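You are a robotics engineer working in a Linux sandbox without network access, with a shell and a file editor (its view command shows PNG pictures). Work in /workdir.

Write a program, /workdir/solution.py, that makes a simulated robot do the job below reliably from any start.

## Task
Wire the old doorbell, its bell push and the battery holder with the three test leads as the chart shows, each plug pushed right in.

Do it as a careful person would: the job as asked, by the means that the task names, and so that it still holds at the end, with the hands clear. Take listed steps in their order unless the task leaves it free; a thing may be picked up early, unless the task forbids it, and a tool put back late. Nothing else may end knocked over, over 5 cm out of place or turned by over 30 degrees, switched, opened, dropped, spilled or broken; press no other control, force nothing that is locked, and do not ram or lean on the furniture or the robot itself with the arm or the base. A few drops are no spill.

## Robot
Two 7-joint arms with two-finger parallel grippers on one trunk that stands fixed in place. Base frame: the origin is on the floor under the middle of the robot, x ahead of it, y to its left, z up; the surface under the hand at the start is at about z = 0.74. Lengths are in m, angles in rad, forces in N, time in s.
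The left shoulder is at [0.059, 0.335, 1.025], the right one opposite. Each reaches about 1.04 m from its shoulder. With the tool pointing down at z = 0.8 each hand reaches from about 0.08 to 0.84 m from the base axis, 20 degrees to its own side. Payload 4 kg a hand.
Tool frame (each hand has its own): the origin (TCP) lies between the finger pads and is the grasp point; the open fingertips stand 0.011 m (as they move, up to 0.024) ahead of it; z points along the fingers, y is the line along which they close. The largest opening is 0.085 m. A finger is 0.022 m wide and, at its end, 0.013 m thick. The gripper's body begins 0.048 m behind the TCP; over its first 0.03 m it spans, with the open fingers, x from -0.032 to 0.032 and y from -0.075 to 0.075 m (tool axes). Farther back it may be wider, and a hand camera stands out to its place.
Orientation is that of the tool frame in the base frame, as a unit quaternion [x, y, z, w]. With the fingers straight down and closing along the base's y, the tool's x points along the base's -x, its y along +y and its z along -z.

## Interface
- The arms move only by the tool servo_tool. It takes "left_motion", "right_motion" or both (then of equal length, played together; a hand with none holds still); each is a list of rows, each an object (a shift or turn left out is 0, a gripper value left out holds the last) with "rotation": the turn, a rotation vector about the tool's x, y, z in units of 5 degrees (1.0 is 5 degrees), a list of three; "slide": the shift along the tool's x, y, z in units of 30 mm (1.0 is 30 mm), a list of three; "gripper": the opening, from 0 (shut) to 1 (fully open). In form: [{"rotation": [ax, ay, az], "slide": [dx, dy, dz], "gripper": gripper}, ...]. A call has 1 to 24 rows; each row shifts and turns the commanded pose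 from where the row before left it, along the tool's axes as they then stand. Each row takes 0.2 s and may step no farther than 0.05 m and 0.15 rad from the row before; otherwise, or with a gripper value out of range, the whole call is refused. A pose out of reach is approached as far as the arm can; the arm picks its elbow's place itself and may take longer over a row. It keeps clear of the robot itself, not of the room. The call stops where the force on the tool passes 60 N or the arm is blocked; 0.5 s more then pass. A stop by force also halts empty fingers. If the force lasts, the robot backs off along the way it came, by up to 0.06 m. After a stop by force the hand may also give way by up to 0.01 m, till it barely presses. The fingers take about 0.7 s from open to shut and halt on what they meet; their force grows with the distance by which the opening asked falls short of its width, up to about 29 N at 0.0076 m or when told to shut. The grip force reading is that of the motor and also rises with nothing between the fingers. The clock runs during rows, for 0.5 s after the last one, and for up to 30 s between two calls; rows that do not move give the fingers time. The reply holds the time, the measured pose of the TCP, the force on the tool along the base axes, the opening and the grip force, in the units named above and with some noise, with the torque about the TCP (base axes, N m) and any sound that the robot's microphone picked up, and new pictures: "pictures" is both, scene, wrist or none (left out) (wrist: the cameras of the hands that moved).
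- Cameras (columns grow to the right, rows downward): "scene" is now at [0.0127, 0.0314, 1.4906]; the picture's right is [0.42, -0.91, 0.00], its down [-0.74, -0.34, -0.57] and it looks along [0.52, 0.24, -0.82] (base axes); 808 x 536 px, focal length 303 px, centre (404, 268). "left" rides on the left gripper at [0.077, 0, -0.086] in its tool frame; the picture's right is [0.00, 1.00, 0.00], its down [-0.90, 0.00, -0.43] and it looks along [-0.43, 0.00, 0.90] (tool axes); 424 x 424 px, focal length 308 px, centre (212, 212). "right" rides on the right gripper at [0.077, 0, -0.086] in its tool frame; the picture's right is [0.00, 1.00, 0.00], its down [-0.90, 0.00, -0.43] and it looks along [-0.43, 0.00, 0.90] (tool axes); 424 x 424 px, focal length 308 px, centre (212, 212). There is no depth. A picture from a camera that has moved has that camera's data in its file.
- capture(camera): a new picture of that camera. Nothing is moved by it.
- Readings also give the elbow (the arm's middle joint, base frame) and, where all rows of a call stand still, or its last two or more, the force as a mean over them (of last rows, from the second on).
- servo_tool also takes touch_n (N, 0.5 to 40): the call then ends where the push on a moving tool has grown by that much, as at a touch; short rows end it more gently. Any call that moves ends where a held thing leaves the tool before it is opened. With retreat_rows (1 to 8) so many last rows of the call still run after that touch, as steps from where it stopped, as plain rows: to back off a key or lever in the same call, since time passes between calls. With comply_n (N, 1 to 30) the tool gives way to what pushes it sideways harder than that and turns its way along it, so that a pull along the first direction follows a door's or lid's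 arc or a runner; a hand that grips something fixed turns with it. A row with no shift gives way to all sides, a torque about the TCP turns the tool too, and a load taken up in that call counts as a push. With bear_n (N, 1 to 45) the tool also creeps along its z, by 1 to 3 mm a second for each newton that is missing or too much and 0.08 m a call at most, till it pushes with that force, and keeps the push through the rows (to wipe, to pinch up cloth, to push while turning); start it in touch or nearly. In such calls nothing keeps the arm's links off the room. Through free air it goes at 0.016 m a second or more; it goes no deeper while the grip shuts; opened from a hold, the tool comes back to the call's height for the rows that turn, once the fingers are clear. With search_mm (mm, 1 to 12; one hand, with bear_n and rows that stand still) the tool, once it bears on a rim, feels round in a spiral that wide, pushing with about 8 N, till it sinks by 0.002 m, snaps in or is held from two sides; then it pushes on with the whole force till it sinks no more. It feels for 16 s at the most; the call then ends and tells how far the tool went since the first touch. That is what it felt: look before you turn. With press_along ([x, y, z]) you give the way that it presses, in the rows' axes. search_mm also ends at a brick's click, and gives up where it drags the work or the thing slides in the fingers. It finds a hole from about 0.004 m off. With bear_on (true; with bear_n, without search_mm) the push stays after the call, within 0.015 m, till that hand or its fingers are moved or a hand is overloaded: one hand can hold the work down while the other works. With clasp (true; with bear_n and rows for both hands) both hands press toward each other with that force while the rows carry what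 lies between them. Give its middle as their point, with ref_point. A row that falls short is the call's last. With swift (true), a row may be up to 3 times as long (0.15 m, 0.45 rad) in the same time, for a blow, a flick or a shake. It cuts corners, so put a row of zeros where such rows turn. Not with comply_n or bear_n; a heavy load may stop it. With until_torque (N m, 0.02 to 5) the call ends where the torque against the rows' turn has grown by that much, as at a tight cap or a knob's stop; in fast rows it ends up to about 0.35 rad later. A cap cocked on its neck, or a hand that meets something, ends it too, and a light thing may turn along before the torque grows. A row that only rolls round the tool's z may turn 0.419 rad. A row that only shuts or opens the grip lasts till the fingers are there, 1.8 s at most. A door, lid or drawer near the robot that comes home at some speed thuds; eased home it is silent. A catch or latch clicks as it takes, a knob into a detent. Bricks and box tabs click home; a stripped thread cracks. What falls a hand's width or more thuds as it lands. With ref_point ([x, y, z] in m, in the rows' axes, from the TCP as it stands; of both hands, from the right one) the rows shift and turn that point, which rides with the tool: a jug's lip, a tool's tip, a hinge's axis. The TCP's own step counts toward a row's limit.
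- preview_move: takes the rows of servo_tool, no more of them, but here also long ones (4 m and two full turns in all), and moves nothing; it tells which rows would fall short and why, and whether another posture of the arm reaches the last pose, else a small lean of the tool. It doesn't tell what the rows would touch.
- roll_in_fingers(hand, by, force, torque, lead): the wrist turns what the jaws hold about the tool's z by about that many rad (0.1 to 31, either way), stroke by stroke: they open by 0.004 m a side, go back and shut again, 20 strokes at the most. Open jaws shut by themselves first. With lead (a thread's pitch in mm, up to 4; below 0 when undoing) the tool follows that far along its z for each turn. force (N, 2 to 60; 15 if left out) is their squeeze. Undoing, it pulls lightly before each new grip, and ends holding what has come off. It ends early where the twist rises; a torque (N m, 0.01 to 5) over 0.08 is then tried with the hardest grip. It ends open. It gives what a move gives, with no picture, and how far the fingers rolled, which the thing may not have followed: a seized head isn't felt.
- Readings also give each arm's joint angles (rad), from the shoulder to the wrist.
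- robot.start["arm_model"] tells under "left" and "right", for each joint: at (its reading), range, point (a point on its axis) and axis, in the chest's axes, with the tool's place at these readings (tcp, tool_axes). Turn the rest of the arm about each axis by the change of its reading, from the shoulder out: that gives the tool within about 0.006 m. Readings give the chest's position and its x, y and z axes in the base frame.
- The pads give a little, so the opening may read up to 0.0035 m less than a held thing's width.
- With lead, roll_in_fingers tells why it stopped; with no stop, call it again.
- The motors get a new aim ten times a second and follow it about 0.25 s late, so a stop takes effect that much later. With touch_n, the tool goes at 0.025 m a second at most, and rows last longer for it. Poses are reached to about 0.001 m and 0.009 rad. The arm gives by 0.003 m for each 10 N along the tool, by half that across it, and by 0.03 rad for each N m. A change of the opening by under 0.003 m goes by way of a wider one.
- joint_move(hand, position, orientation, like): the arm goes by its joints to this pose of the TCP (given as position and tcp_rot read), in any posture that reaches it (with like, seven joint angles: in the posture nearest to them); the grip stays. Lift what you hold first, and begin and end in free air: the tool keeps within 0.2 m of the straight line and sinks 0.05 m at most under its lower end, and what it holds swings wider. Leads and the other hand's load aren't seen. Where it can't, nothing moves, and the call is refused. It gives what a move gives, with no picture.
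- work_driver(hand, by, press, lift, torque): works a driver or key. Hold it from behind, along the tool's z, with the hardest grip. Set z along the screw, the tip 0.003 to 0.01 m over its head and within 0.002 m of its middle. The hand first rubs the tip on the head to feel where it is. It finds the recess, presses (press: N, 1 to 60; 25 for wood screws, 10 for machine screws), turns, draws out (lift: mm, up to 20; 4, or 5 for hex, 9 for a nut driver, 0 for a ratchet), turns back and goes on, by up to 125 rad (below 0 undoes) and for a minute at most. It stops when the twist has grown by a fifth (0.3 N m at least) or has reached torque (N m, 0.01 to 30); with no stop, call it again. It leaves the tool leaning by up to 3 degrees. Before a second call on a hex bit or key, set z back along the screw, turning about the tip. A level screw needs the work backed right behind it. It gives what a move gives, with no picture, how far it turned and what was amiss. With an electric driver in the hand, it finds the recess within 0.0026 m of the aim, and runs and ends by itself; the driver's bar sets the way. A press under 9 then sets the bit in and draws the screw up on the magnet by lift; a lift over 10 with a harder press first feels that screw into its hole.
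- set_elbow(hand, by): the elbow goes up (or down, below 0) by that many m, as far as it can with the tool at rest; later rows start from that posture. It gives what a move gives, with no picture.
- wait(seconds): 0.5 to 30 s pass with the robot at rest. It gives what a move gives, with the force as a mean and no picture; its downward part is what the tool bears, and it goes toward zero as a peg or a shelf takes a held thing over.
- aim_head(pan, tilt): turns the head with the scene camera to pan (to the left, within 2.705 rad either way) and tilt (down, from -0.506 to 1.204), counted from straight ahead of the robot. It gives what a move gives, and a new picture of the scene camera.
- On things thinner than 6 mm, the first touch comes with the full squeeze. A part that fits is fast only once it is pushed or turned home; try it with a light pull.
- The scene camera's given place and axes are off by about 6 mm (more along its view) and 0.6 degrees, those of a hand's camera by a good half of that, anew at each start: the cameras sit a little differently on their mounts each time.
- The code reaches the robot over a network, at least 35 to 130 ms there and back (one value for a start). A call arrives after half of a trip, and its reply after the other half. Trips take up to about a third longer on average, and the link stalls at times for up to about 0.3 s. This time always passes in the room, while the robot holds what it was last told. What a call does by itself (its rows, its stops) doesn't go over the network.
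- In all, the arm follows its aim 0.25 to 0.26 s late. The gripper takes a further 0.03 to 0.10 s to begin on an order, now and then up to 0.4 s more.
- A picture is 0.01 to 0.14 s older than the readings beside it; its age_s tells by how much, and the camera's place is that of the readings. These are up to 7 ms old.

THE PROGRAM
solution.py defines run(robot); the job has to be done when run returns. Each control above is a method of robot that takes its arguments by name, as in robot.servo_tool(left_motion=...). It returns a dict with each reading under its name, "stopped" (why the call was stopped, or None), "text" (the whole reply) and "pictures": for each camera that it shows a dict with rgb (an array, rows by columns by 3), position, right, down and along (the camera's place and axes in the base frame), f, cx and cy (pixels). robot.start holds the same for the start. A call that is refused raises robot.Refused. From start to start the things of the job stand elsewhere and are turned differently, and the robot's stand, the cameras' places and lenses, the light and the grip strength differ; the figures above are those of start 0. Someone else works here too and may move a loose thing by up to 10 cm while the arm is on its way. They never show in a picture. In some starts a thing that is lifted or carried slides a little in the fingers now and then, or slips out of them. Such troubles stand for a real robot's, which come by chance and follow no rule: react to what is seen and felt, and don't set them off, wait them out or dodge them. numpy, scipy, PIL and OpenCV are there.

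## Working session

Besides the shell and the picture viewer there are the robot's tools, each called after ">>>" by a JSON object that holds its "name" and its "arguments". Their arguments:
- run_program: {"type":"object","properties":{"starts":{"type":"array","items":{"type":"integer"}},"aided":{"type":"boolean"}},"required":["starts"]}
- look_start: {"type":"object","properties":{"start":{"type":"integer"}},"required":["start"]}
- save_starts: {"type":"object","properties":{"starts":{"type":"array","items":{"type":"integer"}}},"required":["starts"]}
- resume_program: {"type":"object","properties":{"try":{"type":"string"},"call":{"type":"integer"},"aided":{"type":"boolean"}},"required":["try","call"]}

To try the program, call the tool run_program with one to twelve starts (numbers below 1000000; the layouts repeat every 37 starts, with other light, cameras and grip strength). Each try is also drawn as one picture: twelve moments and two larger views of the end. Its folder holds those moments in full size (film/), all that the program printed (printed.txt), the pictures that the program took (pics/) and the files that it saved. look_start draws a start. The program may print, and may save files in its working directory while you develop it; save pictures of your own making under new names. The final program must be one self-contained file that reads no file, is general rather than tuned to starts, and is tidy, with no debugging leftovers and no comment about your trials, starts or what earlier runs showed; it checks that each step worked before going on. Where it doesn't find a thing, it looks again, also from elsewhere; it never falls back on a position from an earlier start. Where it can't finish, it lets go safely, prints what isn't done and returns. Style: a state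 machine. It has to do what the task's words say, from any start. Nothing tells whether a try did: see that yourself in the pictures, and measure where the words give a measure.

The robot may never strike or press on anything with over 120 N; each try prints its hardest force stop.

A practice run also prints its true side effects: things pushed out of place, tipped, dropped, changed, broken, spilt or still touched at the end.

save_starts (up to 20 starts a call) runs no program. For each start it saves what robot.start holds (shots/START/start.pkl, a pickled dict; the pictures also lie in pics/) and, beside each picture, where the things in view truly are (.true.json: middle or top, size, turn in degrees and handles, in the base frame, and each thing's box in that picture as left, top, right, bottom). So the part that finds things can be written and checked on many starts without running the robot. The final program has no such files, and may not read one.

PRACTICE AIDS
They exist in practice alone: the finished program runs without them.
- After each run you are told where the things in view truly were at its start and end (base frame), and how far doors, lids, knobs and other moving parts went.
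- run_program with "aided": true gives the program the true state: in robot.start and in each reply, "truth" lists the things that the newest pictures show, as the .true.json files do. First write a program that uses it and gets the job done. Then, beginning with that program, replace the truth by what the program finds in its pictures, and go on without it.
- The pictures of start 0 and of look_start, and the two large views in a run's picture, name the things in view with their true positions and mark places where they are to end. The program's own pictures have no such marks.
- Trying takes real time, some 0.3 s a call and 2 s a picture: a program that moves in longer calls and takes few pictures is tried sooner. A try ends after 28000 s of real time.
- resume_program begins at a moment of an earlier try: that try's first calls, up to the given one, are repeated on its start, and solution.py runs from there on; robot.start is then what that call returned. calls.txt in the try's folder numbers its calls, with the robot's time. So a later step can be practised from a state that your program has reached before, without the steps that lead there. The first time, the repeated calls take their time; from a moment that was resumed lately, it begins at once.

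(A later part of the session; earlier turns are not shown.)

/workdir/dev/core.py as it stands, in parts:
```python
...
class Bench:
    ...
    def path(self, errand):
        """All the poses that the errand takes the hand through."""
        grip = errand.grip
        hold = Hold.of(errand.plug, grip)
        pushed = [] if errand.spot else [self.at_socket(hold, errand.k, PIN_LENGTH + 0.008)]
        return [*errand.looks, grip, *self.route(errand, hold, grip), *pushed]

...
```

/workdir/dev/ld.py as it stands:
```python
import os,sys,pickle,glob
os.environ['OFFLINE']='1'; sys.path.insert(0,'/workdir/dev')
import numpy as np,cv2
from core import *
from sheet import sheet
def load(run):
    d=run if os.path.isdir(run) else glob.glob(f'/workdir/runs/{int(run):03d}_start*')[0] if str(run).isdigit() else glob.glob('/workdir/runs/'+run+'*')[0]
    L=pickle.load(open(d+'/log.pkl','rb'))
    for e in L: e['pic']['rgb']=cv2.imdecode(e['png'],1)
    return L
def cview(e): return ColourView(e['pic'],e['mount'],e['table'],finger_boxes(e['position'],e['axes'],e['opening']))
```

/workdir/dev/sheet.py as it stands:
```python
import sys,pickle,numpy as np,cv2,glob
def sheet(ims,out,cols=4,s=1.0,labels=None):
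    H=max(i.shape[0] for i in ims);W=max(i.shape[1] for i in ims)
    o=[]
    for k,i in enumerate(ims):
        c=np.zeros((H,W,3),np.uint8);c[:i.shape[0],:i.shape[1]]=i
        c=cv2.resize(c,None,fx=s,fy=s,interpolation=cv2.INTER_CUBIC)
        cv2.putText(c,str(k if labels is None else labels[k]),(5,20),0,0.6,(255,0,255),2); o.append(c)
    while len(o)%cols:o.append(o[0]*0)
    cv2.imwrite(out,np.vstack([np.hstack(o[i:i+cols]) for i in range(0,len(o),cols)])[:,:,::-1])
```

```bash
cd /workdir && cat dev/parts/40_arms.py dev/parts/45_plan.py
```

```text
# ---------------------------------------------------------------- arms

CAMERA_IN_TOOL = np.array([0.077, 0.0, -0.086])
CAMERA_LEAN = np.radians(25.4)
ROW_TURN = 0.13
MAX_ROWS = 24
# Joint angles with the elbow up and out, and the wrist free to turn to its own side.
EASY_POSTURE = (-0.7, 0.3, -0.95, 1.75, 0.3, 1.2, 2.6)


def row(start, end):
    """The servo row from one (position, axes) to another."""
    turn = Rotation.from_matrix(start[1].T @ end[1]).as_rotvec()
    return {"rotation": (turn / np.radians(5)).tolist(),
            "slide": ((end[0] - start[0]) @ start[1] / 0.03).tolist()}


def between(start, end, step, turn):
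    """Poses from just after `start` to `end`, at most `step` and `turn` apart."""
    swing = np.hypot(end.yaw - start.yaw, end.tilt - start.tilt)
    count = int(max(np.linalg.norm(end.position - start.position) / step, swing / turn)) + 1
    return [Pose(start.position + share * (end.position - start.position),
                 start.yaw + share * (end.yaw - start.yaw),
                 start.tilt + share * (end.tilt - start.tilt))
            for share in np.arange(1, count + 1) / count]


def looking_at(target, yaw, tilt, distance):
    """The pose whose camera sees the target from that far, well above the fingertips."""
    pose = Pose(target, yaw, tilt)
    sight = frame(yaw, tilt + CAMERA_LEAN - np.radians(5)) @ -UP
    return pose.shifted(-sight * distance - pose.axes @ CAMERA_IN_TOOL)


class Hand:
    """What is known of one arm: its readings, its aim and its camera."""

    def __init__(self, name, start):
        self.name = name
        self.side = 1 if name == "left" else -1
        self.mount = np.zeros(6)
        self.table_colour = None
        self.yaw = 0.0
        self.read(start)
        self.aim_here()
        model = start["arm_model"][name]
        joints = np.array(model["point"])
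        self.shoulder = joints[1] + start["chest position"]
        self.length = np.linalg.norm(joints[3] - joints[1]) + np.linalg.norm(joints[5] - joints[3])
        self.wrist_to_tcp = np.linalg.norm(model["tcp"] - joints[5])
        self.rest = Pose(np.array([0.42, self.side * 0.34, 1.02]), self.side * 0.3)

    def read(self, reply):
        self.position = np.array(reply[f"{self.name}_position"])
        self.axes = Rotation.from_quat(reply[f"{self.name}_tcp_rot"]).as_matrix()
        self.opening = reply[f"{self.name}_opening"]
        self.joints = np.array(reply[f"{self.name}_joint angles"])
        self.force = np.array(reply.get(f"{self.name}_mean force", reply[f"{self.name}_ft_force"]))
        self.yaw += wrap(np.arctan2(-self.axes[0, 1], self.axes[1, 1]) - self.yaw)

    @property
    def pose(self):
        tilt = np.arctan2(self.axes[:, 2] @ heading(self.yaw), -self.axes[2, 2])
        return Pose(self.position, self.yaw, tilt)

    @property
    def cramped(self):
        """Whether the elbow has swung far in or out, or the wrist is flipped."""
        return not -1.22 < self.joints[2] < -0.3 or self.joints[5] < 0

    def aim_here(self):
        """Count further rows from where the tool is, not from where it was sent."""
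        self.aim, self.aim_axes = self.pose, self.axes

    def steps(self, waypoints, step, turn):
        ends = [self.aim] + list(waypoints)
        return [pose for a, b in zip(ends, ends[1:]) for pose in between(a, b, step, turn)]

    def rows(self, poses):
        frames = [(self.aim.position, self.aim_axes)] + [(p.position, p.axes) for p in poses]
        return [row(a, b) for a, b in zip(frames, frames[1:])]

    def stretch(self, pose):
        """The share of the arm's length that this pose takes."""
        wrist = pose.position - pose.axes[:, 2] * self.wrist_to_tcp
        return np.linalg.norm(wrist - self.shoulder) / self.length


class Arms:
    """Moves and pictures, in terms of poses in the base frame."""

    def __init__(self, robot):
        self.robot = robot
        self.left, self.right = Hand("left", robot.start), Hand("right", robot.start)
        self.hands = (self.left, self.right)
        self.snapped = False         # whether a snap has been heard since this was reset

    def other(self, hand):
        return self.right if hand is self.left else self.left

    def take(self, reply):
        for hand in self.hands:
            hand.read(reply)
        self.snapped |= "snap" in reply["text"].partition("heard:")[2].partition("\n")[0]
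        return reply

    def servo(self, rows, **options):
        """Play rows, given by hand; the shorter list is filled up with rows of rest."""
        count = max(map(len, rows.values()))
        motions = {f"{hand.name}_motion": own + [{}] * (count - len(own))
                   for hand, own in rows.items()}
        reply = self.take(self.robot.servo_tool(**motions, **options))
        if reply["stopped"] and "touch_n" not in options:
            print(f"A move was cut short: {reply['stopped']}")
        return reply

    def travel(self, paths, step=0.04, opening=None, settle=0, **options):
        """Lead hands through their waypoints together; False if they were stopped."""
        poses = {hand: hand.steps(path, step, ROW_TURN) for hand, path in paths.items()}
        batch = MAX_ROWS - settle
        while poses:
            rows = {hand: hand.rows(own[:batch]) for hand, own in poses.items()}
            for hand, own in poses.items():
                hand.aim = own[:batch][-1]
                hand.aim_axes = hand.aim.axes
                if opening and hand in opening:
                    rows[hand][0]["gripper"] = opening[hand] / FULL_OPENING
                if len(own) <= batch:
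                    rows[hand] += [{}] * settle
            stopped = self.servo(rows, **options)["stopped"]
            for hand in poses:
                turn = Rotation.from_matrix(hand.axes.T @ hand.aim_axes).magnitude()
                shift = np.linalg.norm(hand.position - hand.aim.position)
                if stopped or shift > 0.01 or turn > 0.04:
                    hand.aim_here()
            if stopped:
                return False
            poses = {hand: own[batch:] for hand, own in poses.items() if own[batch:]}
        return True

    def move(self, hand, *waypoints, opening=None, **options):
        opening = None if opening is None else {hand: opening}
        return self.travel({hand: waypoints}, opening=opening, **options)

    def limber(self, hand):
        """Take an arm to rest by its joints, in the easy posture, if it can go there."""
        turn = Rotation.from_matrix(hand.rest.axes).as_quat()
        log("limber", hand.name, hand.joints, hand.position)
        try:
            self.take(self.robot.joint_move(hand=hand.name, position=hand.rest.position.tolist(),
                                            orientation=turn.tolist(), like=list(EASY_POSTURE)))
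        except self.robot.Refused as refusal:
            print(f"The {hand.name} arm could not change its posture from here: {refusal}")
        hand.aim_here()
        log("limber", hand.name, hand.joints, hand.position)

    def rise(self, z):
        """Lift each hand that is lower straight up to this height."""
        for hand in self.hands:
            if hand.position[2] < z - 0.01:
                hand.aim_here()
                self.move(hand, hand.aim.shifted(UP * (z - hand.position[2])), step=0.03)

    def home_in(self, hand, target, miss, tolerance):
        """Take out what a move to `target` left of its error; miss() gives that error."""
        for _ in range(5):
            error = miss()
            if np.linalg.norm(error) < tolerance:
                break
            hand.aim = target.shifted(-0.75 * error)
            hand.aim_axes = hand.aim.axes
            self.move(hand, target, settle=1)

    def slide(self, hand, by, count, settle=0, **options):
        """Shift the tool by a vector in `count` rows, without turning it."""
        rows = [{"slide": (by @ hand.aim_axes / count / 0.03).tolist()}] * count
        stopped = self.servo({hand: rows + [{}] * settle}, **options)["stopped"]
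        hand.aim = hand.aim.shifted(by)
        if stopped:
            hand.aim_here()
        return not stopped

    def grip(self, hand, opening):
        self.servo({hand: [{"gripper": opening / FULL_OPENING}, {}]})

    def in_reach(self, hand, waypoints):
        """Whether the arm can follow the waypoints, with the other one at rest."""
        other = self.other(hand)
        rows = {hand: hand.rows(hand.steps(waypoints, 1.0, 1.0)),
                other: other.rows(other.steps([other.rest], 1.0, 1.0))}
        count = len(rows[hand])
        if count > MAX_ROWS:
            return False
        try:
            reply = self.robot.preview_move(**{
                f"{h.name}_motion": (own + [{}] * count)[:count] for h, own in rows.items()})
        except self.robot.Refused:
            return False
        return f"{hand.name} hand would fall short" not in reply["text"]

    def picture(self, hand):
        return self.robot.capture(camera=hand.name)["pictures"][hand.name]

    def view(self, hand):
        return ColourView(self.picture(hand), hand.mount, hand.table_colour,
                          finger_boxes(hand.position, hand.axes, hand.opening))



# ---------------------------------------------------------------- planning

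GRIP_OPENING, LOOK_OPENING, TUG_OPENING = 0.0215, 0.045, 0.017
CARRY_HEIGHT = 0.062
STAND_OFF = 0.016
MAX_STRETCH = 0.965
LOOP_DEPTH = 0.14            # how far a short lead's loop hangs out from its sockets
TILTS = np.radians([8, 14, 20, 26, 32, 38])
SEAT_SHIFTS = np.array([-1, -4, 1.5, -7, -10, -13]) / 1000
PARK_SHIFTS = np.concatenate([SEAT_SHIFTS, np.array([5, 9, 13, -16]) / 1000])


@dataclass
class Hold:
    """A plug as it sits in a hand: its middle and axes in the tool frame."""
    colour: str
    centre: np.ndarray
    axes: np.ndarray

    @classmethod
    def of(cls, plug, tool):
        """The pads centre the plug and square it; the rest of its pose stays."""
        centre = (plug.centre - tool.position) @ tool.axes * [1, 0, 1]
        pin = unit(plug.axes[:, 0] @ tool.axes * [1, 0, 1])
        return cls(plug.colour, centre, np.column_stack([pin, [0, 1, 0], np.cross(pin, [0, 1, 0])]))

    def plug(self, tool):
        return Plug(self.colour, tool.position + tool.axes @ self.centre, tool.axes @ self.axes)

    def has_slid(self, view, tool):
        """Whether the hand's own camera shows the plug's ends elsewhere than in this hold."""
        def plug_after(slide):
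            slid = Hold(self.colour, self.centre + slide[:3], frame(0, slide[3]) @ self.axes)
            return slid.plug(tool)

        def ends(plug):
            corners = np.array([(BODY_LENGTH, 0, BODY_WIDTH), (-BODY_LENGTH, 0, -BODY_WIDTH)]) / 2
            return view.project(plug.centre + corners @ plug.axes.T)[:, 1]

        held = self.plug(tool)
        seen = fit_plug([view], held, plug_after, (0.003, 0.0005, 0.003, 0.08), blur=0.001)
        log("sight", ends(seen) - ends(held), seen.match)
        return seen.match < 0.6 or np.abs(ends(seen) - ends(held)).max() > 4.5

    @property
    def level_tilt(self):
        """The tool's tilt at which the plug lies level."""
        return np.arctan2(self.axes[2, 0], -self.axes[0, 0])

    def pose_for(self, centre, yaw):
        """The tool's pose that has the plug level, with its middle at `centre`."""
        pose = Pose(centre, yaw, self.level_tilt)
        return pose.shifted(-pose.axes @ self.centre)


@dataclass
class Errand:
    """A plug that one hand takes to socket k, or only to a better spot on the table."""
    plug: Plug
    k: int
    hand: Hand
    tilt: float
    shift: float             # of the pads along the plug, from its middle
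    spot: Plug = None
    lift: float = 0.0        # of the fingertips, to clear a cable on the table
    covered: bool = False    # by a cable, so that it is drawn out backwards

    @property
    def grip(self):
        pose = Pose(self.plug.along(self.shift), self.plug.yaw, self.tilt + self.plug.pitch)
        rise = 0.0013 + self.lift - BODY_WIDTH / 2 + 0.011 * np.sin(self.tilt)
        return pose.shifted(UP * rise - pose.axes[:, 2] * tip_reach(BODY_WIDTH))

    @property
    def approach(self):
        return self.grip.shifted(-self.grip.axes[:, 2] * 0.04)

    @property
    def looks(self):
        """Two poses over the plug, from which it is measured."""
        grip = self.grip
        return grip.shifted(UP * 0.14 + heading(grip.yaw) * 0.02), grip.shifted(UP * 0.055)


class Bench:
    """What is known of the work, and the moves that it allows."""

    def __init__(self, board, hands):
        self.board, self.hands = board, hands
        self.seated = set()
        self.loose = []
        self.views = []

    # -- sockets and seated leads

    def home_plug(self, k):
        """The plug as it sits when right in socket k."""
        yaw = self.board.socket_yaw(k)
        return Plug(CHART[k], self.board.sockets[k] - heading(yaw) * (BODY_LENGTH / 2 + 0.0012),
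                    frame(yaw))

    def at_socket(self, hold, k, depth):
        """The tool's pose with the pin's tip that deep in socket k."""
        yaw = self.board.socket_yaw(k)
        return hold.pose_for(self.board.sockets[k] + heading(yaw) * (depth - TIP_AHEAD), yaw)

    def sockets_of(self, colour):
        return [k for k in range(6) if CHART[k] == colour]

    def free_sockets(self, colour):
        return [k for k in self.sockets_of(colour) if k not in self.seated]

    def slack(self, colour, point):
        """How much of a lead is left over beyond this point, if its other end is plugged in."""
        return min((LEAD_REACH[colour] - np.linalg.norm(point - self.board.sockets[k])
                    for k in self.sockets_of(colour) if k in self.seated), default=np.inf)

    def under_loop(self, colour, point, margin=0.03):
        """Whether the point lies under the lead of this colour once that is plugged in."""
        ahead, left, _ = self.board.local(point)
        first, second = self.board.local(self.board.sockets[self.sockets_of(colour)])[:, 1]
        if colour == "yellow":
            across = min(abs(left - first), abs(left - second))
        else:
            across = max(left - first, second - left)
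        return max(across, -ahead - LOOP_DEPTH) < margin

    def trapped(self, colour, point, margin=0.0):
        """Whether the point lies in the loop of another short lead that is plugged in."""
        return any(self.under_loop(other, point, margin) for other in ("red", "blue")
                   if other != colour and not self.free_sockets(other))

    def table_view(self, view):
        return view.without(self.board.housings + [self.home_plug(k).box() for k in self.seated])

    # -- the order of the work

    def next_plugs(self, colour):
        """(plug, socket) for the plugs of a lead that may go in next."""
        plugs = sorted((plug for plug in self.loose if plug.colour == colour),
                       key=lambda plug: -self.board.local(plug.centre)[1])
        free = self.free_sockets(colour)
        if len(plugs) == 1:
            free.sort(key=lambda k: np.linalg.norm(self.board.sockets[k] - plugs[0].centre))
        return list(zip(plugs, free))

    def leading(self, colour):
        """The (plug, socket) to begin a lead with: a short one is drawn out to its outer socket."""
        pairs = self.next_plugs(colour)
        if colour != "yellow" and len(pairs) == 2:
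            return [max(pairs, key=lambda pair: abs(pair[1] - 2.5))]
        return pairs

    def in_the_way(self, colour):
        """(plug, socket) for the plugs that this short lead's loop would shut in."""
        if colour == "yellow" or len(self.free_sockets(colour)) < 2:
            return []
        return [(plug, k) for other in COLOURS if other != colour for plug, k in self.leading(other)
                if self.under_loop(colour, plug.centre)]

    def rank(self, plug, k):
        """Lower goes first: a begun short lead, the long lead, then the upper short lead."""
        colour = plug.colour
        begun = len(self.free_sockets(colour)) == 1
        if colour == "yellow":
            outside = abs(self.board.local(plug.centre)[1])
            return 1.5 - outside
        if begun:
            return 0.0
        other = "red" if colour == "blue" else "blue"
        below = len(self.free_sockets(other)) == 2 and lies_over(self.views, other, colour) > 0.2
        behind = (plug, k) not in self.leading(colour)
        return 2.0 + 0.3 * bool(self.in_the_way(colour)) + 0.6 * below + 4.0 * behind

    # -- room for the hand

    def clearance(self, pose, opening, plug):
        """The least gap from the hand to the devices and to all plugs but this one."""
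        boxes = hand_boxes(pose, opening)
        surface = np.concatenate([box.points(0.012) for box in boxes])
        gaps = [box.distance(surface).min() - 0.002 for box in self.board.boxes]
        for other in self.loose + [self.home_plug(k) for k in self.seated]:
            if (np.linalg.norm(other.centre - plug.centre) > 0.012
                    and np.linalg.norm(other.centre - pose.position) < 0.12):
                points = np.concatenate([other.box(BODY_LENGTH / 2).points(0.004),
                                         [other.along(-0.021), other.along(0.02)]])
                gaps += [box.distance(points).min() for box in boxes]
        return min(gaps)

    def has_room(self, errand):
        return (self.clearance(errand.grip, GRIP_OPENING, errand.plug) > 0.0005
                and self.clearance(errand.looks[1], LOOK_OPENING, errand.plug) > 0.0)

    def spot_cost(self, spot):
        """How bad a place on the table is for a plug to wait in."""
        ahead, left, _ = self.board.local(spot.centre)
        if not -TABLE_DEPTH + 0.05 < ahead < -0.06 or abs(left) > 0.38:
            return np.inf
        if self.slack(spot.colour, spot.centre) < 0.06:
            return np.inf
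        cost = sum((1.0 if other == "yellow" else 3.0) * self.under_loop(other, spot.centre, 0.048)
                   for other in COLOURS if other != spot.colour)
        points = Box(spot.centre, spot.axes, (-0.025, -0.028, -0.003), (0.035, 0.028, -0.003))
        return cost + 6.0 * np.mean([view.sample(np.float32(view.others[spot.colour]),
                                                 points.points(0.003)) for view in self.views])

    # -- errands

    def route(self, errand, hold, start):
        """Waypoints from the grip to just before the socket, or just over the spot."""
        board, held = self.board, hold.plug(start)
        points = [start.shifted(UP * 0.012)]
        if errand.covered:
            points = [start.shifted(UP * 0.004),
                      start.shifted(UP * 0.006 - heading(start.yaw) * 0.035)]
        if errand.spot is not None:
            over = hold.pose_for(errand.spot.centre + UP * 0.018, errand.spot.yaw)
            return points + [points[-1].shifted(UP * 0.008), over]
        ahead, left, _ = board.local(hold.plug(points[-1]).centre)
        points.append(hold.pose_for(board.place(min(ahead, -0.075), left, CARRY_HEIGHT), start.yaw))
        yaw, front = board.socket_yaw(errand.k), self.at_socket(hold, errand.k, -STAND_OFF)
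        other = {"red": "blue", "blue": "red"}.get(held.colour)
        if other and len(self.free_sockets(held.colour)) == 2 and not self.free_sockets(other):
            beyond = board.local(board.sockets[errand.k])[1] * 1.5
            points.append(hold.pose_for(board.place(-0.085, beyond, CARRY_HEIGHT), yaw))
        return points + [front.shifted(UP * (CARRY_HEIGHT - SOCKET_HEIGHT) - heading(yaw) * 0.024),
                         front]

    def path(self, errand):
        """All the poses that the errand takes the hand through."""
        grip = errand.grip
        hold = Hold.of(errand.plug, grip)
        pushed = [] if errand.spot else [self.at_socket(hold, errand.k, PIN_LENGTH + 0.008)]
        return [*errand.looks, grip, *self.route(errand, hold, grip), *pushed]

    def effort(self, errand):
        stretch = max(errand.hand.stretch(pose) for pose in self.path(errand))
        if stretch > MAX_STRETCH:
            return np.inf
        return (10 * max(stretch - 0.88, 0)
                + 2 * abs(errand.tilt - np.radians(14))
                + 0.5 * max(-errand.hand.side * errand.plug.yaw, 0)
                + 40 * abs(errand.shift + 0.001))

    def errands(self, plug, k, spot=None):
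        """The ways to take the plug to socket k or to a spot, the easiest first."""
        options = []
        for tilt in TILTS:
            trials = (Errand(plug, k, self.hands[0], tilt, shift, spot)
                      for shift in (PARK_SHIFTS if spot else SEAT_SHIFTS))
            errand = next(filter(self.has_room, trials), None)
            if errand:
                options += [replace(errand, hand=hand) for hand in self.hands]
        ranked = sorted(((self.effort(errand), n) for n, errand in enumerate(options)))
        return [options[n] for effort, n in ranked if effort < np.inf]

    def parking_spots(self, plug, k):
        """Places near the plug from which a hand can take it on to socket k, the best first."""
        _, left, _ = self.board.local(plug.centre)
        ranked = []
        for ahead, aside in grid(np.arange(-0.23, -0.07, 0.02), np.arange(-0.21, 0.22, 0.03)):
            centre = self.board.place(ahead, left + aside, BODY_WIDTH / 2)
            spot = Plug(plug.colour, centre, frame(np.clip(plug.yaw, -0.35, 0.35)))
            way = np.linalg.norm(centre - plug.centre)
            if way > 0.025:
                ranked.append((self.spot_cost(spot) + 6 * way + 3 * abs(aside), len(ranked), spot))
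        for cost, _, spot in sorted(ranked):
            if cost < np.inf and min(self.effort(Errand(spot, k, hand, tilt, -0.001))
                                     for hand, tilt in product(self.hands, TILTS[1:5])) < 1.2:
                yield spot

    def best_grip(self, errand, views):
        """The errand with the pads where cables hinder them least, and how much they do."""
        clutter = Clutter(views, errand.plug.colour, errand.plug.box(0.034))
        options = []
        for shift, lift in product(PARK_SHIFTS if errand.spot else SEAT_SHIFTS, (0.0, 0.004)):
            trial = replace(errand, shift=shift, lift=lift)
            if self.has_room(trial):
                hindrance = clutter.volume_in(swept(trial.grip, GRIP_OPENING))
                options.append((hindrance + 3000 * abs(shift + 0.001) + 4000 * lift,
                                len(options), hindrance, trial))
        if not options:
            return errand, np.inf
        _, _, hindrance, best = min(options)
        above = Box(best.plug.centre, best.plug.axes, (-0.015, -0.008, 0.005), (0.035, 0.008, 0.04))
        return replace(best, covered=clutter.volume_in(above) > 40), hindrance

    def tugs(self, plug, views):
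        """Ways to draw the plug into the open by its cable: (hand, grip, end), the best first."""
        cable, seen = trace_cable(views, plug, self.board.table_z)
        options = []
        for n in range(3, len(cable) - 2, 2):
            point, yaw = cable[n], bearing(cable[n - 2] - cable[n + 2])
            if seen[n - 1:n + 2].min() < 0.45:
                continue
            tips = max(point[2] - 0.006, self.board.table_z + 0.0004)
            grip = Pose(np.r_[point[:2], tips + tip_reach(0.004)], yaw)
            own = Box(point, frame(yaw), (-0.03, -0.005, -0.004), (0.03, 0.005, 0.004))
            cost = (0.04 * n + 3 * self.trapped(plug.colour, point, 0.025)
                    + Clutter(views, plug.colour, own).volume_in(swept(grip, TUG_OPENING)) / 100)
            drag, spot_cost = self.best_drag(plug, point)
            for hand in self.hands:
                grip = replace(grip, yaw=hand.side * 0.9 + wrap(2 * (yaw - hand.side * 0.9)) / 2)
                end = grip.shifted(drag + UP * 0.003)
                stretch = max(hand.stretch(grip), hand.stretch(end))
                if stretch < MAX_STRETCH and self.clearance(grip, TUG_OPENING, plug) > 0.001:
                    options.append((cost + spot_cost + stretch, len(options), hand, grip, end))
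        return [option[2:] for option in sorted(options) if option[0] < np.inf]

    def best_drag(self, plug, point):
        """The drag of this point of the cable that leaves the plug best off, and its cost."""
        options, tail = [], np.linalg.norm((plug.centre - point)[:2])
        for length, angle in grid((0.04, 0.07, 0.10, 0.13), np.radians(np.arange(0, 360, 20))):
            drag = heading(angle) * length
            trailing = (plug.centre - point - drag) * [1, 1, 0]
            pulled = np.linalg.norm(trailing) - tail
            if pulled > 0.03 and self.board.local(point + drag)[0] > -TABLE_DEPTH + 0.015:
                spot = Plug(plug.colour, plug.centre - unit(trailing) * pulled,
                            frame(bearing(trailing)))
                taut = max(tail - self.slack(plug.colour, point + drag), 0)
                options.append((self.spot_cost(spot) + 5 * length + 0.4 * abs(spot.yaw)
                                + 100 * taut, len(options), drag))
        cost, _, drag = min(options, default=(np.inf, 0, np.zeros(3)))
        return drag, cost


def swept(grip, opening):
    """The room that the fingers pass through on their way down and as they shut."""
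    half, tip = opening / 2 + 0.0135, tip_reach(opening)
    return Box(grip.position, grip.axes, (-0.011, -half, tip - 0.04), (0.011, half, tip - 0.001))
```

```bash
cd /workdir && cat dev/off.py dev/t_off.py dev/pp.py; ls runs/027_start481792; cat runs/027_start481792/printed.txt | head -40
```

```text
from ld import *
import json
class Rec:
    def __init__(s,run):
        s.d=f'/workdir/runs/{run}/pics/'
        s.files={int(os.path.basename(f)[:3]):f for f in glob.glob(s.d+'*.png') if not os.path.basename(f).startswith('000')}
        ids=sorted(s.files)
        pairs=socket_pairs(View(s.pic(ids[0])))+socket_pairs(View(s.pic(ids[1])))
        m=device_row(pairs); across=unit(m[0]-m[2])
        b=Board(np.array([x+side*across*SOCKET_SPACING/2 for x in m for side in (1,-1)]))
        S=[];s.table={}
        for h,own,I in (('left',(0,1,2,3),ids[2:6]),('right',(5,4,3,2),ids[6:10])):
            for seen,i in zip((own[:2],own[:2],own,own[2:]),I):
                p=s.pic(i)
                for k in seen:
                    px=ring_pixel(View(p),b.sockets[k],0.022)
                    if px is not None:S.append((h,p,k,px))
                if len(seen)==4: s.table[h]=np.median(p['rgb'][:150].reshape(-1,3),axis=0)
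        so,s.mounts,e=adjust(S,b.sockets); s.board=Board(so)
        st=pickle.load(open(sorted(glob.glob('/workdir/shots/*/start.pkl'))[0],'rb'))
        s.bench=Bench(s.board,(Hand('left',st),Hand('right',st)))
    def pic(s,i):
        f=s.files[i]; p={k:np.array(v) if isinstance(v,list) else v for k,v in json.load(open(f[:-4]+'.json')).items()}
        p['rgb']=cv2.imread(f)[:,:,::-1].copy(); return p
    def hand(s,i): return 'left' if 'left' in s.files[i] else 'right'
    def tool(s,i):
        p=s.pic(i); v=View(p)
        C=np.array([[0,1,0],[-np.cos(CAMERA_LEAN),0,-np.sin(CAMERA_LEAN)],[-np.sin(CAMERA_LEAN),0,np.cos(CAMERA_LEAN)]]).T
        ax=v.axes@C.T
        class T: pass
        t=T(); t.axes=ax; t.position=v.position-ax@CAMERA_IN_TOOL; return t
    def view(s,i,opening):
        t=s.tool(i); h=s.hand(i)
        return ColourView(s.pic(i),s.mounts[h],s.table[h],finger_boxes(t.position,t.axes,opening))
from off import *
R=Rec('027_start481792'); b=R.bench; b.seated={0,1,2,5}
print(R.board.sockets.round(4))
for sv,lk in (((167,168),(171,174)),((287,288),(292,294)),((311,312),(315,318)),((327,328),(331,333)),((344,345),(348,350)),((424,425),(428,430)),((456,457),(461,463)),((490,491),(494,496)),((509,510),(513,515))):
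    b.views=[b.table_view(R.view(i,0.085)) for i in sv]
    b.loose=loose_plugs(b.views,'blue',R.board,[])
    log(sv,b.loose)
    plug=min(b.loose,key=lambda q:q.centre[1]); V=[]
    for i in lk:
        V.append(b.table_view(R.view(i,0.045))); plug=fit_flat(V,plug); log('   ',i,plug,R.tool(i).position, np.degrees(np.arccos(-R.tool(i).axes[2,2])))
    q=settle_plug(V+b.views[:2],replace(plug,centre=R.board.on_table(plug.centre))); log('    settled',q,np.degrees(np.arcsin(q.axes[2,1])))
import sys,cv2,glob
sys.path.insert(0,'/workdir/dev')
from sheet import sheet
run,names=sys.argv[1],sys.argv[2].split(',')
s=float(sys.argv[3]); cols=int(sys.argv[4])
crop=[int(a) for a in sys.argv[5].split(',')] if len(sys.argv)>5 else None
ims=[cv2.imread(glob.glob(f'/workdir/runs/{run}/pics/{int(n):03d}_*.png')[0])[:,:,::-1] for n in names]
if crop: ims=[i[crop[1]:crop[3],crop[0]:crop[2]] for i in ims]
sheet(ims,'/workdir/view/a.png',cols,s,names)
calls.txt
film
film.png
pics
printed.txt
solution.py
The blue plug for bell C is not home yet and is pushed again.
The blue plug for bell C sits askew in the fingers and is set down to be gripped anew.
The blue plug for bell C sits askew in the fingers and is set down to be gripped anew.
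No plug right in at: bell C
```

```bash
cd /workdir && ls runs/027_start481792/pics | tr '\n' ' ' | cut -c1-1500; echo; sed -n 165,225p runs/027_start481792/calls.txt | cut -c1-220; python3 dev/pp.py 027_start481792 171,174,183,200,220,221 1.0 3
```

```text
000_left.json 000_left.png 000_right.json 000_right.png 000_scene.json 000_scene.png 002_left.json 002_left.png 003_right.json 003_right.png 006_left.json 006_left.png 008_left.json 008_left.png 011_left.json 011_left.png 013_left.json 013_left.png 017_right.json 017_right.png 019_right.json 019_right.png 022_right.json 022_right.png 024_right.json 024_right.png 028_left.json 028_left.png 029_right.json 029_right.png 033_right.json 033_right.png 035_right.json 035_right.png 043_right.json 043_right.png 054_right.json 054_right.png 058_left.json 058_left.png 059_right.json 059_right.png 063_left.json 063_left.png 065_left.json 065_left.png 073_left.json 073_left.png 084_left.json 084_left.png 088_left.json 088_left.png 089_right.json 089_right.png 092_right.json 092_right.png 094_right.json 094_right.png 108_left.json 108_left.png 109_right.json 109_right.png 112_left.json 112_left.png 115_left.json 115_left.png 124_left.json 124_left.png 133_left.json 133_left.png 136_left.json 136_left.png 137_right.json 137_right.png 141_right.json 141_right.png 143_right.json 143_right.png 150_right.json 150_right.png 164_right.json 164_right.png 167_left.json 167_left.png 168_right.json 168_right.png 171_right.json 171_right.png 174_right.json 174_right.png 183_right.json 183_right.png 200_right.json 200_right.png 220_right.json 220_right.png 223_left.json 223_left.png 224_right.json 224_right.png 227_left.json 227_left.png 228_right.json 228_right.png 230_left.json 230_left.png 231_right

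165 297.6 s servo_tool
166 298.8 s servo_tool
167 300.9 s servo_tool
168 302.9 s servo_tool
169 302.9 s capture
170 305.1 s servo_tool
171 305.9 s servo_tool
172 306.8 s servo_tool
173 309.2 s servo_tool
174 310.8 s servo_tool
175 313.2 s servo_tool
176 314.4 s servo_tool
177 317.6 s servo_tool
178 319.1 s servo_tool
179 320.7 s servo_tool
180 322.3 s servo_tool
181 323.9 s servo_tool
182 325.5 s servo_tool
183 327.1 s servo_tool
184 328.3 s servo_tool
185 330.0 s servo_tool
186 332.0 s servo_tool
187 332.1 s capture
188 333.7 s servo_tool
189 335.9 s servo_tool
190 335.9 s capture
191 336.0 s capture
192 341.5 s servo_tool
193 341.6 s capture
194 341.7 s capture
195 343.8 s servo_tool
196 343.9 s capture
197 344.0 s capture
198 349.1 s servo_tool
199 349.2 s capture
200 349.3 s capture
201 349.8 s preview_move
202 351.5 s servo_tool
203 353.5 s servo_tool
204 354.5 s servo_tool
205 356.3 s servo_tool
206 358.8 s servo_tool
207 360.2 s servo_tool
208 363.8 s servo_tool
209 365.0 s servo_tool
210 366.7 s servo_tool
211 368.9 s servo_tool
212 369.0 s capture
213 369.1 s capture
214 371.9 s preview_move
215 372.0 s preview_move
216 372.1 s preview_move
217 372.1 s preview_move
218 372.2 s preview_move
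219 372.3 s preview_move
220 372.5 s preview_move
221 372.6 s preview_move
222 372.7 s preview_move
223 372.8 s preview_move
224 372.8 s preview_move
225 372.9 s preview_moveTraceback (most recent call last):
  File "/workdir/dev/pp.py", line 7, in <module>
    ims=[cv2.imread(glob.glob(f'/workdir/runs/{run}/pics/{int(n):03d}_*.png')[0])[:,:,::-1] for n in names]
                    ~~~~~~~~~~~~~~~~~~~~~~~~~~~~~~~~~~~~~~~~~~~~~~~~~~~~~~~~~^^^
IndexError: list index out of range
```

View /workdir/view/a.png

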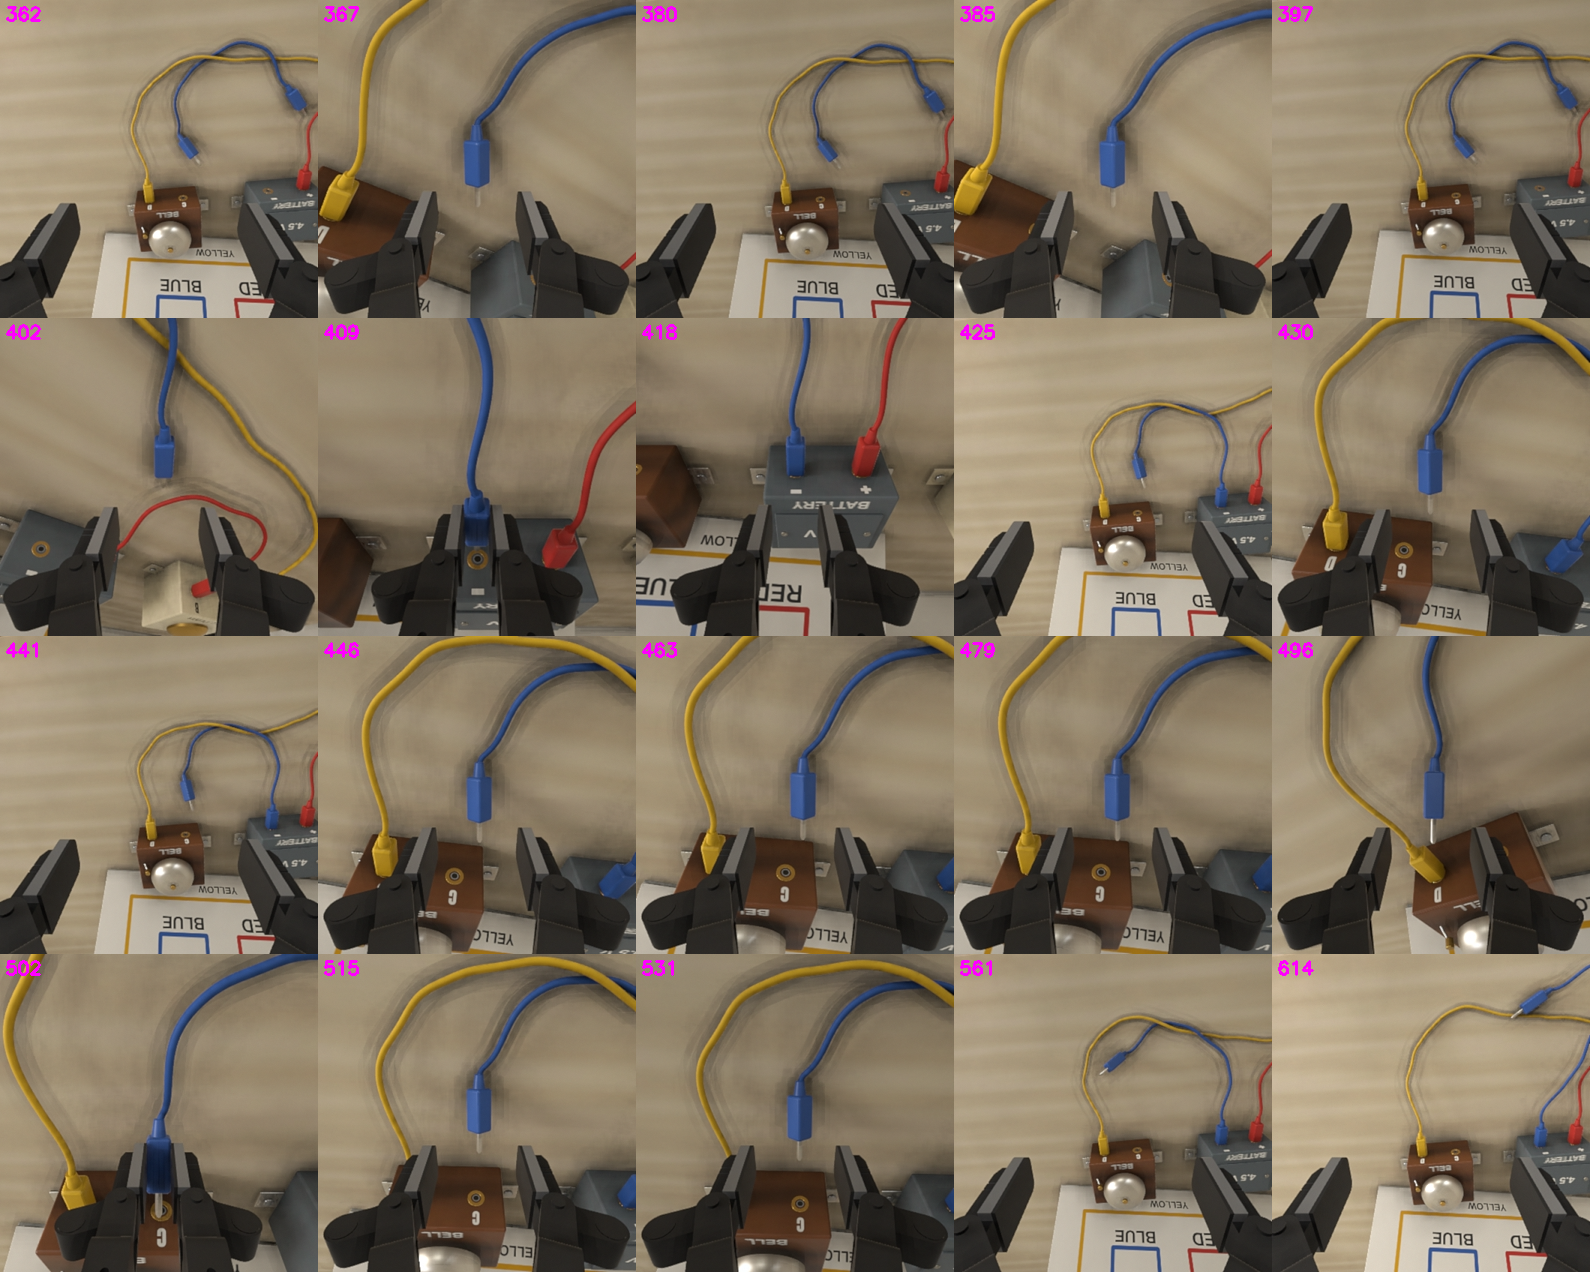

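```bash
cd /workdir && python3 - <<'E'
import glob,os
calls=[l.split() for l in open('runs/027_start481792/calls.txt') if l.strip() and l.split()[0].isdigit()]
caps=[c for c in calls if c[3]=='capture']
pics=sorted(os.path.basename(f)[:-4] for f in glob.glob('runs/027_start481792/pics/*.png') if not os.path.basename(f).startswith('000'))
print(len(calls),len(caps),len(pics))
print(' '.join(f"{p}={c[0]}" for p,c in zip(pics,caps)))
E
head -3 runs/027_start481792/calls.txt; python3 dev/pp.py 027_start481792 171,174,183,200,220,224 1.0 3
```

```text
643 165 165
002_left=2 003_right=3 006_left=5 008_left=7 011_left=9 013_left=11 017_right=14 019_right=16 022_right=18 024_right=20 028_left=23 029_right=24 033_right=27 035_right=29 043_right=35 054_right=44 058_left=47 059_right=48 063_left=51 065_left=53 073_left=59 084_left=68 088_left=71 089_right=72 092_right=75 094_right=77 108_left=88 109_right=89 112_left=92 115_left=94 124_left=101 133_left=109 136_left=112 137_right=113 141_right=116 143_right=118 150_right=124 164_right=136 167_left=139 168_right=140 171_right=143 174_right=145 183_right=153 200_right=169 220_right=187 223_left=190 224_right=191 227_left=193 228_right=194 230_left=196 231_right=197 233_left=199 234_right=200 247_left=212 248_right=213 274_left=239 275_right=240 287_left=251 288_right=252 292_right=255 294_right=257 302_right=264 311_left=273 312_right=274 315_right=277 318_right=279 327_left=288 328_right=289 331_right=292 333_right=294 344_left=304 345_right=305 348_right=308 350_right=310 361_left=320 362_right=321 365_right=324 367_right=326 379_left=337 380_right=338 383_right=341 385_right=343 395_left=353 397_right=354 400_left=357 402_left=359 409_left=366 418_left=374 424_left=380 425_right=381 428_right=384 430_right=386 440_left=395 441_right=396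 444_right=399 446_right=401 456_left=411 457_right=412 461_right=415 463_right=417 473_left=427 474_right=428 477_right=431 479_right=433 490_left=443 491_right=444 494_right=447 496_right=449 502_right=455 509_left=462 510_right=463 513_right=466 515_right=468 525_left=477 526_right=478 529_right=481 531_right=483 541_left=493 542_right=494 545_left=497 546_right=498 560_left=511 561_right=512 564_left=515 565_right=516 578_left=528 579_right=529 582_left=532 583_right=533 595_left=545 596_right=546 599_left=549 600_right=550 613_left=562 614_right=563 617_left=566 620_left=569 623_right=572 626_left=575 627_right=576 630_left=579 633_left=582 636_right=585 639_left=588 640_right=589 643_left=592 646_left=595 650_right=598 653_left=601 654_right=602 657_left=605 660_left=608 663_right=611 666_left=614 667_right=615 670_left=618 673_left=621 676_right=624 679_left=627 680_right=628 683_left=631 686_left=634 689_right=637 693_left=640 694_right=641
1 1.9 s servo_tool
2 2.0 s capture
3 4.1 s capture
```

View /workdir/view/a.png

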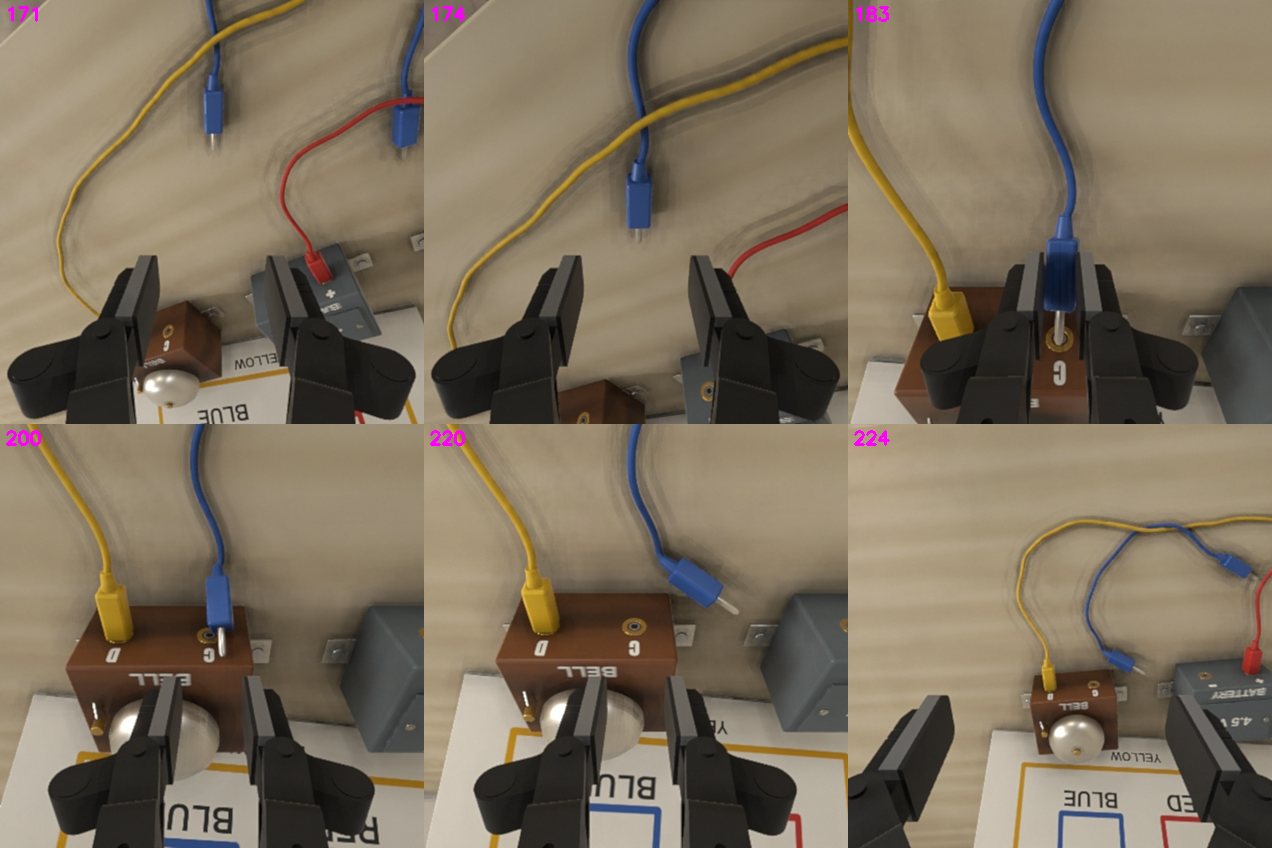

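```bash
cd /workdir/dev && python3 t_off.py 2>&1 | cut -c1-250; cat parts/90_debug.py; cat ld.py
```

```text
[[ 0.72    0.2363  0.7758]
 [ 0.7199  0.1823  0.7758]
 [ 0.7193  0.0462  0.7763]
 [ 0.7193 -0.0078  0.7761]
 [ 0.7187 -0.1438  0.7768]
 [ 0.7187 -0.1978  0.7768]]
[0 0s p0] [167 168] [<b 0.6166 0.1529 0.7473 y-14 p-0 m0.89> <b 0.5307 0.0355 0.7473 y-32 p-0 m0.88>]
[0 0s p0]     171 <b 0.5309 0.0346 0.7473 y-31 p-0 m0.91> [0.5426 0.027 0.907] 13.82
[0 0s p0]     174 <b 0.5309 0.0345 0.7473 y-31 p-0 m0.91> [0.5244 0.0368 0.8234] 13.49
[0 0s p0]     settled <b 0.5308 0.0347 0.7473 y-31 p-0 m0.89> 0
[0 0s p0] [287 288] [<b 0.5702 0.0266 0.7473 y15 p0 m0.89> <b 0.5843 -0.0645 0.7473 y66 p0 m0.85>]
[0 0s p0]     292 <b 0.5846 -0.0641 0.7473 y67 p0 m0.84> [0.5884 -0.0525 0.9078] 13.77
[0 0s p0]     294 <b 0.5849 -0.0632 0.7473 y67 p0 m0.81> [0.5814 -0.0715 0.8242] 14.06
[0 0s p0]     settled <b 0.5830 -0.0670 0.7559 y68 p10 m0.91> 12.57
[0 0s p0] [311 312] [<b 0.5826 0.0318 0.7473 y36 p0 m0.89> <b 0.6333 -0.1394 0.7473 y24 p0 m0.85>]
[0 0s p0]     315 <b 0.6337 -0.1390 0.7473 y26 p0 m0.84> [0.6457 -0.1324 0.9065] 13.98
[0 0s p0]     318 <b 0.6348 -0.1386 0.7473 y26 p0 m0.79> [0.627 -0.1418 0.822] 13.84
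[0 0s p0]     settled <b 0.6302 -0.1405 0.7573 y26 p11 m0.90> 14.23
[0 0s p0] [327 328] [<b 0.5828 0.0319 0.7473 y36 p0 m0.89> <b 0.6355 -0.1366 0.7473 y28 p0 m0.85>]
[0 0s p0]     331 <b 0.6356 -0.1360 0.7473 y29 p0 m0.84> [0.6459 -0.1317 0.8994] 13.86
[0 0s p0]     333 <b 0.6358 -0.1359 0.7473 y30 p0 m0.78> [0.6291 -0.1416 0.8149] 13.69
[0 0s p0]     settled <b 0.6321 -0.1378 0.7570 y30 p11 m0.89> 14.04
[0 0s p0] [344 345] [<b 0.5831 0.0320 0.7473 y36 p0 m0.90> <b 0.6401 -0.1321 0.7473 y30 p0 m0.86>]
[0 0s p0]     348 <b 0.6398 -0.1316 0.7473 y32 p0 m0.84> [0.6519 -0.1252 0.9012] 13.55
[0 0s p0]     350 <b 0.6400 -0.1315 0.7473 y32 p0 m0.79> [0.6348 -0.1364 0.8153] 13.92
[0 0s p0]     settled <b 0.6364 -0.1335 0.7574 y33 p11 m0.90> 14.07
[0 0s p0] [424 425] [<b 0.6504 -0.1340 0.7473 y10 p0 m0.82> <b 0.7015 -0.0082 0.7758 y-0 p-1 m0.73>]
[0 0s p0]     428 <b 0.6504 -0.1343 0.7473 y10 p0 m0.83> [0.6638 -0.1305 0.9085] 14.27
[0 0s p0]     430 <b 0.6516 -0.1342 0.7473 y11 p0 m0.79> [0.6441 -0.1348 0.8238] 14.18
[0 0s p0]     settled <b 0.6457 -0.1351 0.7586 y11 p6 m0.86> -0.2536
[0 0s p0] [456 457] [<b 0.6570 -0.1379 0.7473 y6 p0 m0.83> <b 0.7015 -0.0082 0.7753 y-0 p-1 m0.75>]
[0 0s p0]     461 <b 0.6571 -0.1380 0.7473 y7 p0 m0.82> [0.6709 -0.1409 0.9034] 13.82
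[0 0s p0]     463 <b 0.6574 -0.1379 0.7473 y7 p0 m0.80> [0.6518 -0.1438 0.8172] 13.69
[0 0s p0]     settled <b 0.6524 -0.1389 0.7590 y7 p9 m0.91> -14.79
[0 0s p0] [490 491] [<b 0.6599 -0.1624 0.7473 y-24 p-0 m0.87> <b 0.7014 -0.0082 0.7756 y-0 p-1 m0.72>]
[0 0s p0]     494 <b 0.6589 -0.1651 0.7473 y-31 p-0 m0.91> [0.6708 -0.1681 0.9067] 13.75
[0 0s p0]     496 <b 0.6599 -0.1661 0.7473 y-31 p-0 m0.85> [0.6514 -0.163 0.8211] 13.78
[0 0s p0]     settled <b 0.6539 -0.1625 0.7620 y-31 p9 m0.88> 2.264
[0 0s p0] [509 510] [<b 0.6376 -0.1442 0.7473 y1 p0 m0.84> <b 0.7016 -0.0080 0.7756 y-0 p-1 m0.68>]
[0 0s p0]     513 <b 0.6381 -0.1445 0.7473 y2 p0 m0.85> [0.6485 -0.1438 0.9088] 14.23
[0 0s p0]     515 <b 0.6393 -0.1446 0.7473 y2 p0 m0.80> [0.6289 -0.146 0.8236] 14.14
[0 0s p0]     settled <b 0.6330 -0.1447 0.7590 y2 p5 m0.86> -0.4296


# ---- development only
import os as _os, time as _time
_LOG = open("log.txt", "a") if _os.environ.get("OFFLINE") is None else None
_STATE = {"calls": 0, "clock": 0.0, "pics": []}
np.set_printoptions(suppress=True, precision=4, linewidth=250)


def _fmt(x):
    if isinstance(x, Plug):
        return "<%s %.4f %.4f %.4f y%.0f p%.0f m%.2f>" % (x.colour[0], *x.centre, np.degrees(x.yaw), np.degrees(x.pitch), x.match)
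    if isinstance(x, dict):
        return " ".join(f"{k}:{_fmt(v)}" for k, v in x.items())
    if isinstance(x, (list, tuple)):
        return "[" + " ".join(map(_fmt, x)) + "]"
    if isinstance(x, np.ndarray):
        return str(x.round(4 if np.abs(x).max(initial=0) < 0.95 else 1).tolist()).replace(",", "")
    if isinstance(x, float):
        return "%.4g" % x
    return str(x)


def log(*args):
    line = "[%d %.0fs p%d] " % (_STATE["calls"], _STATE["clock"], len(_STATE["pics"])) + " ".join(map(_fmt, args))
    if _LOG:
        _LOG.write(line + "\n"); _LOG.flush()
    else:
        print(line)


_take, _picture, _run = Arms.take, Arms.picture, run


def _take2(self, reply):
    _STATE["calls"] += 1
    _STATE["clock"] = reply.get("clock", 0)
    if reply.get("stopped") or "heard" in reply["text"]:
        if reply.get("stopped") or reply.get("heard") != "snap":
            log("  !", str(reply.get("stopped"))[:90], reply.get("heard"))
    if reply["left_elbow"][1] > _STATE.get("elbow", (0,))[0]:
        _STATE["elbow"] = (reply["left_elbow"][1], _STATE.get("state"), _STATE["calls"])
    _STATE["last"] = {k: v for k, v in reply.items() if k not in ("pictures", "text")}
    return _take(self, reply)


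def _picture2(self, hand):
    picture = _picture(self, hand)
    _STATE["calls"] += 1
    job = _STATE["job"]
    _STATE["pics"].append(dict(hand=hand.name, pic={k: v for k, v in picture.items() if k != "rgb"}, png=cv2.imencode(".png", picture["rgb"])[1], mount=hand.mount, table=hand.table_colour,
                               position=hand.position, axes=hand.axes, opening=hand.opening, state=_STATE.get("state"), call=_STATE["calls"],
                               hold=job.hold and (job.hold.colour, job.hold.centre, job.hold.axes), seated=set(job.bench.seated) if job.bench else set(), loose=[(q.colour, q.centre, q.axes) for q in job.bench.loose] if job.bench else [],
                               sockets=job.board and job.board.sockets, socket=job.errand and job.errand.k))
    return picture


Arms.take, Arms.picture = _take2, _picture2
for _s in State:
    def _wrap(f, name):
        def g(self):
            _STATE["job"], _STATE["state"] = self, name
            return f(self)
        return g
    if hasattr(Job, _s.name.lower()):
        setattr(Job, _s.name.lower(), _wrap(getattr(Job, _s.name.lower()), _s.name))


def run(robot):
    import pickle
    t = _time.time()
    try:
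        _run(robot)
    except Exception:
        import traceback
        log(traceback.format_exc())
        raise SystemExit("crashed, see log")
    finally:
        log("elbow", round(_STATE["job"].board.origin[1] + 0.68 - _STATE["elbow"][0], 3), _STATE["elbow"][1])
        log("real seconds", _time.time() - t)
        pickle.dump(_STATE["pics"], open("log.pkl", "wb"))
import os,sys,pickle,glob
os.environ['OFFLINE']='1'; sys.path.insert(0,'/workdir/dev')
import numpy as np,cv2
from core import *
from sheet import sheet
def load(run):
    d=run if os.path.isdir(run) else glob.glob(f'/workdir/runs/{int(run):03d}_start*')[0] if str(run).isdigit() else glob.glob('/workdir/runs/'+run+'*')[0]
    L=pickle.load(open(d+'/log.pkl','rb'))
    for e in L: e['pic']['rgb']=cv2.imdecode(e['png'],1)
    return L
def cview(e): return ColourView(e['pic'],e['mount'],e['table'],finger_boxes(e['position'],e['axes'],e['opening']))
```

```bash
cd /workdir && python3 dev/pp.py 027_start481792 288,292,294,302,312,315,318,328,331,333,345,350 0.9 4
```

```text
(no output)
```

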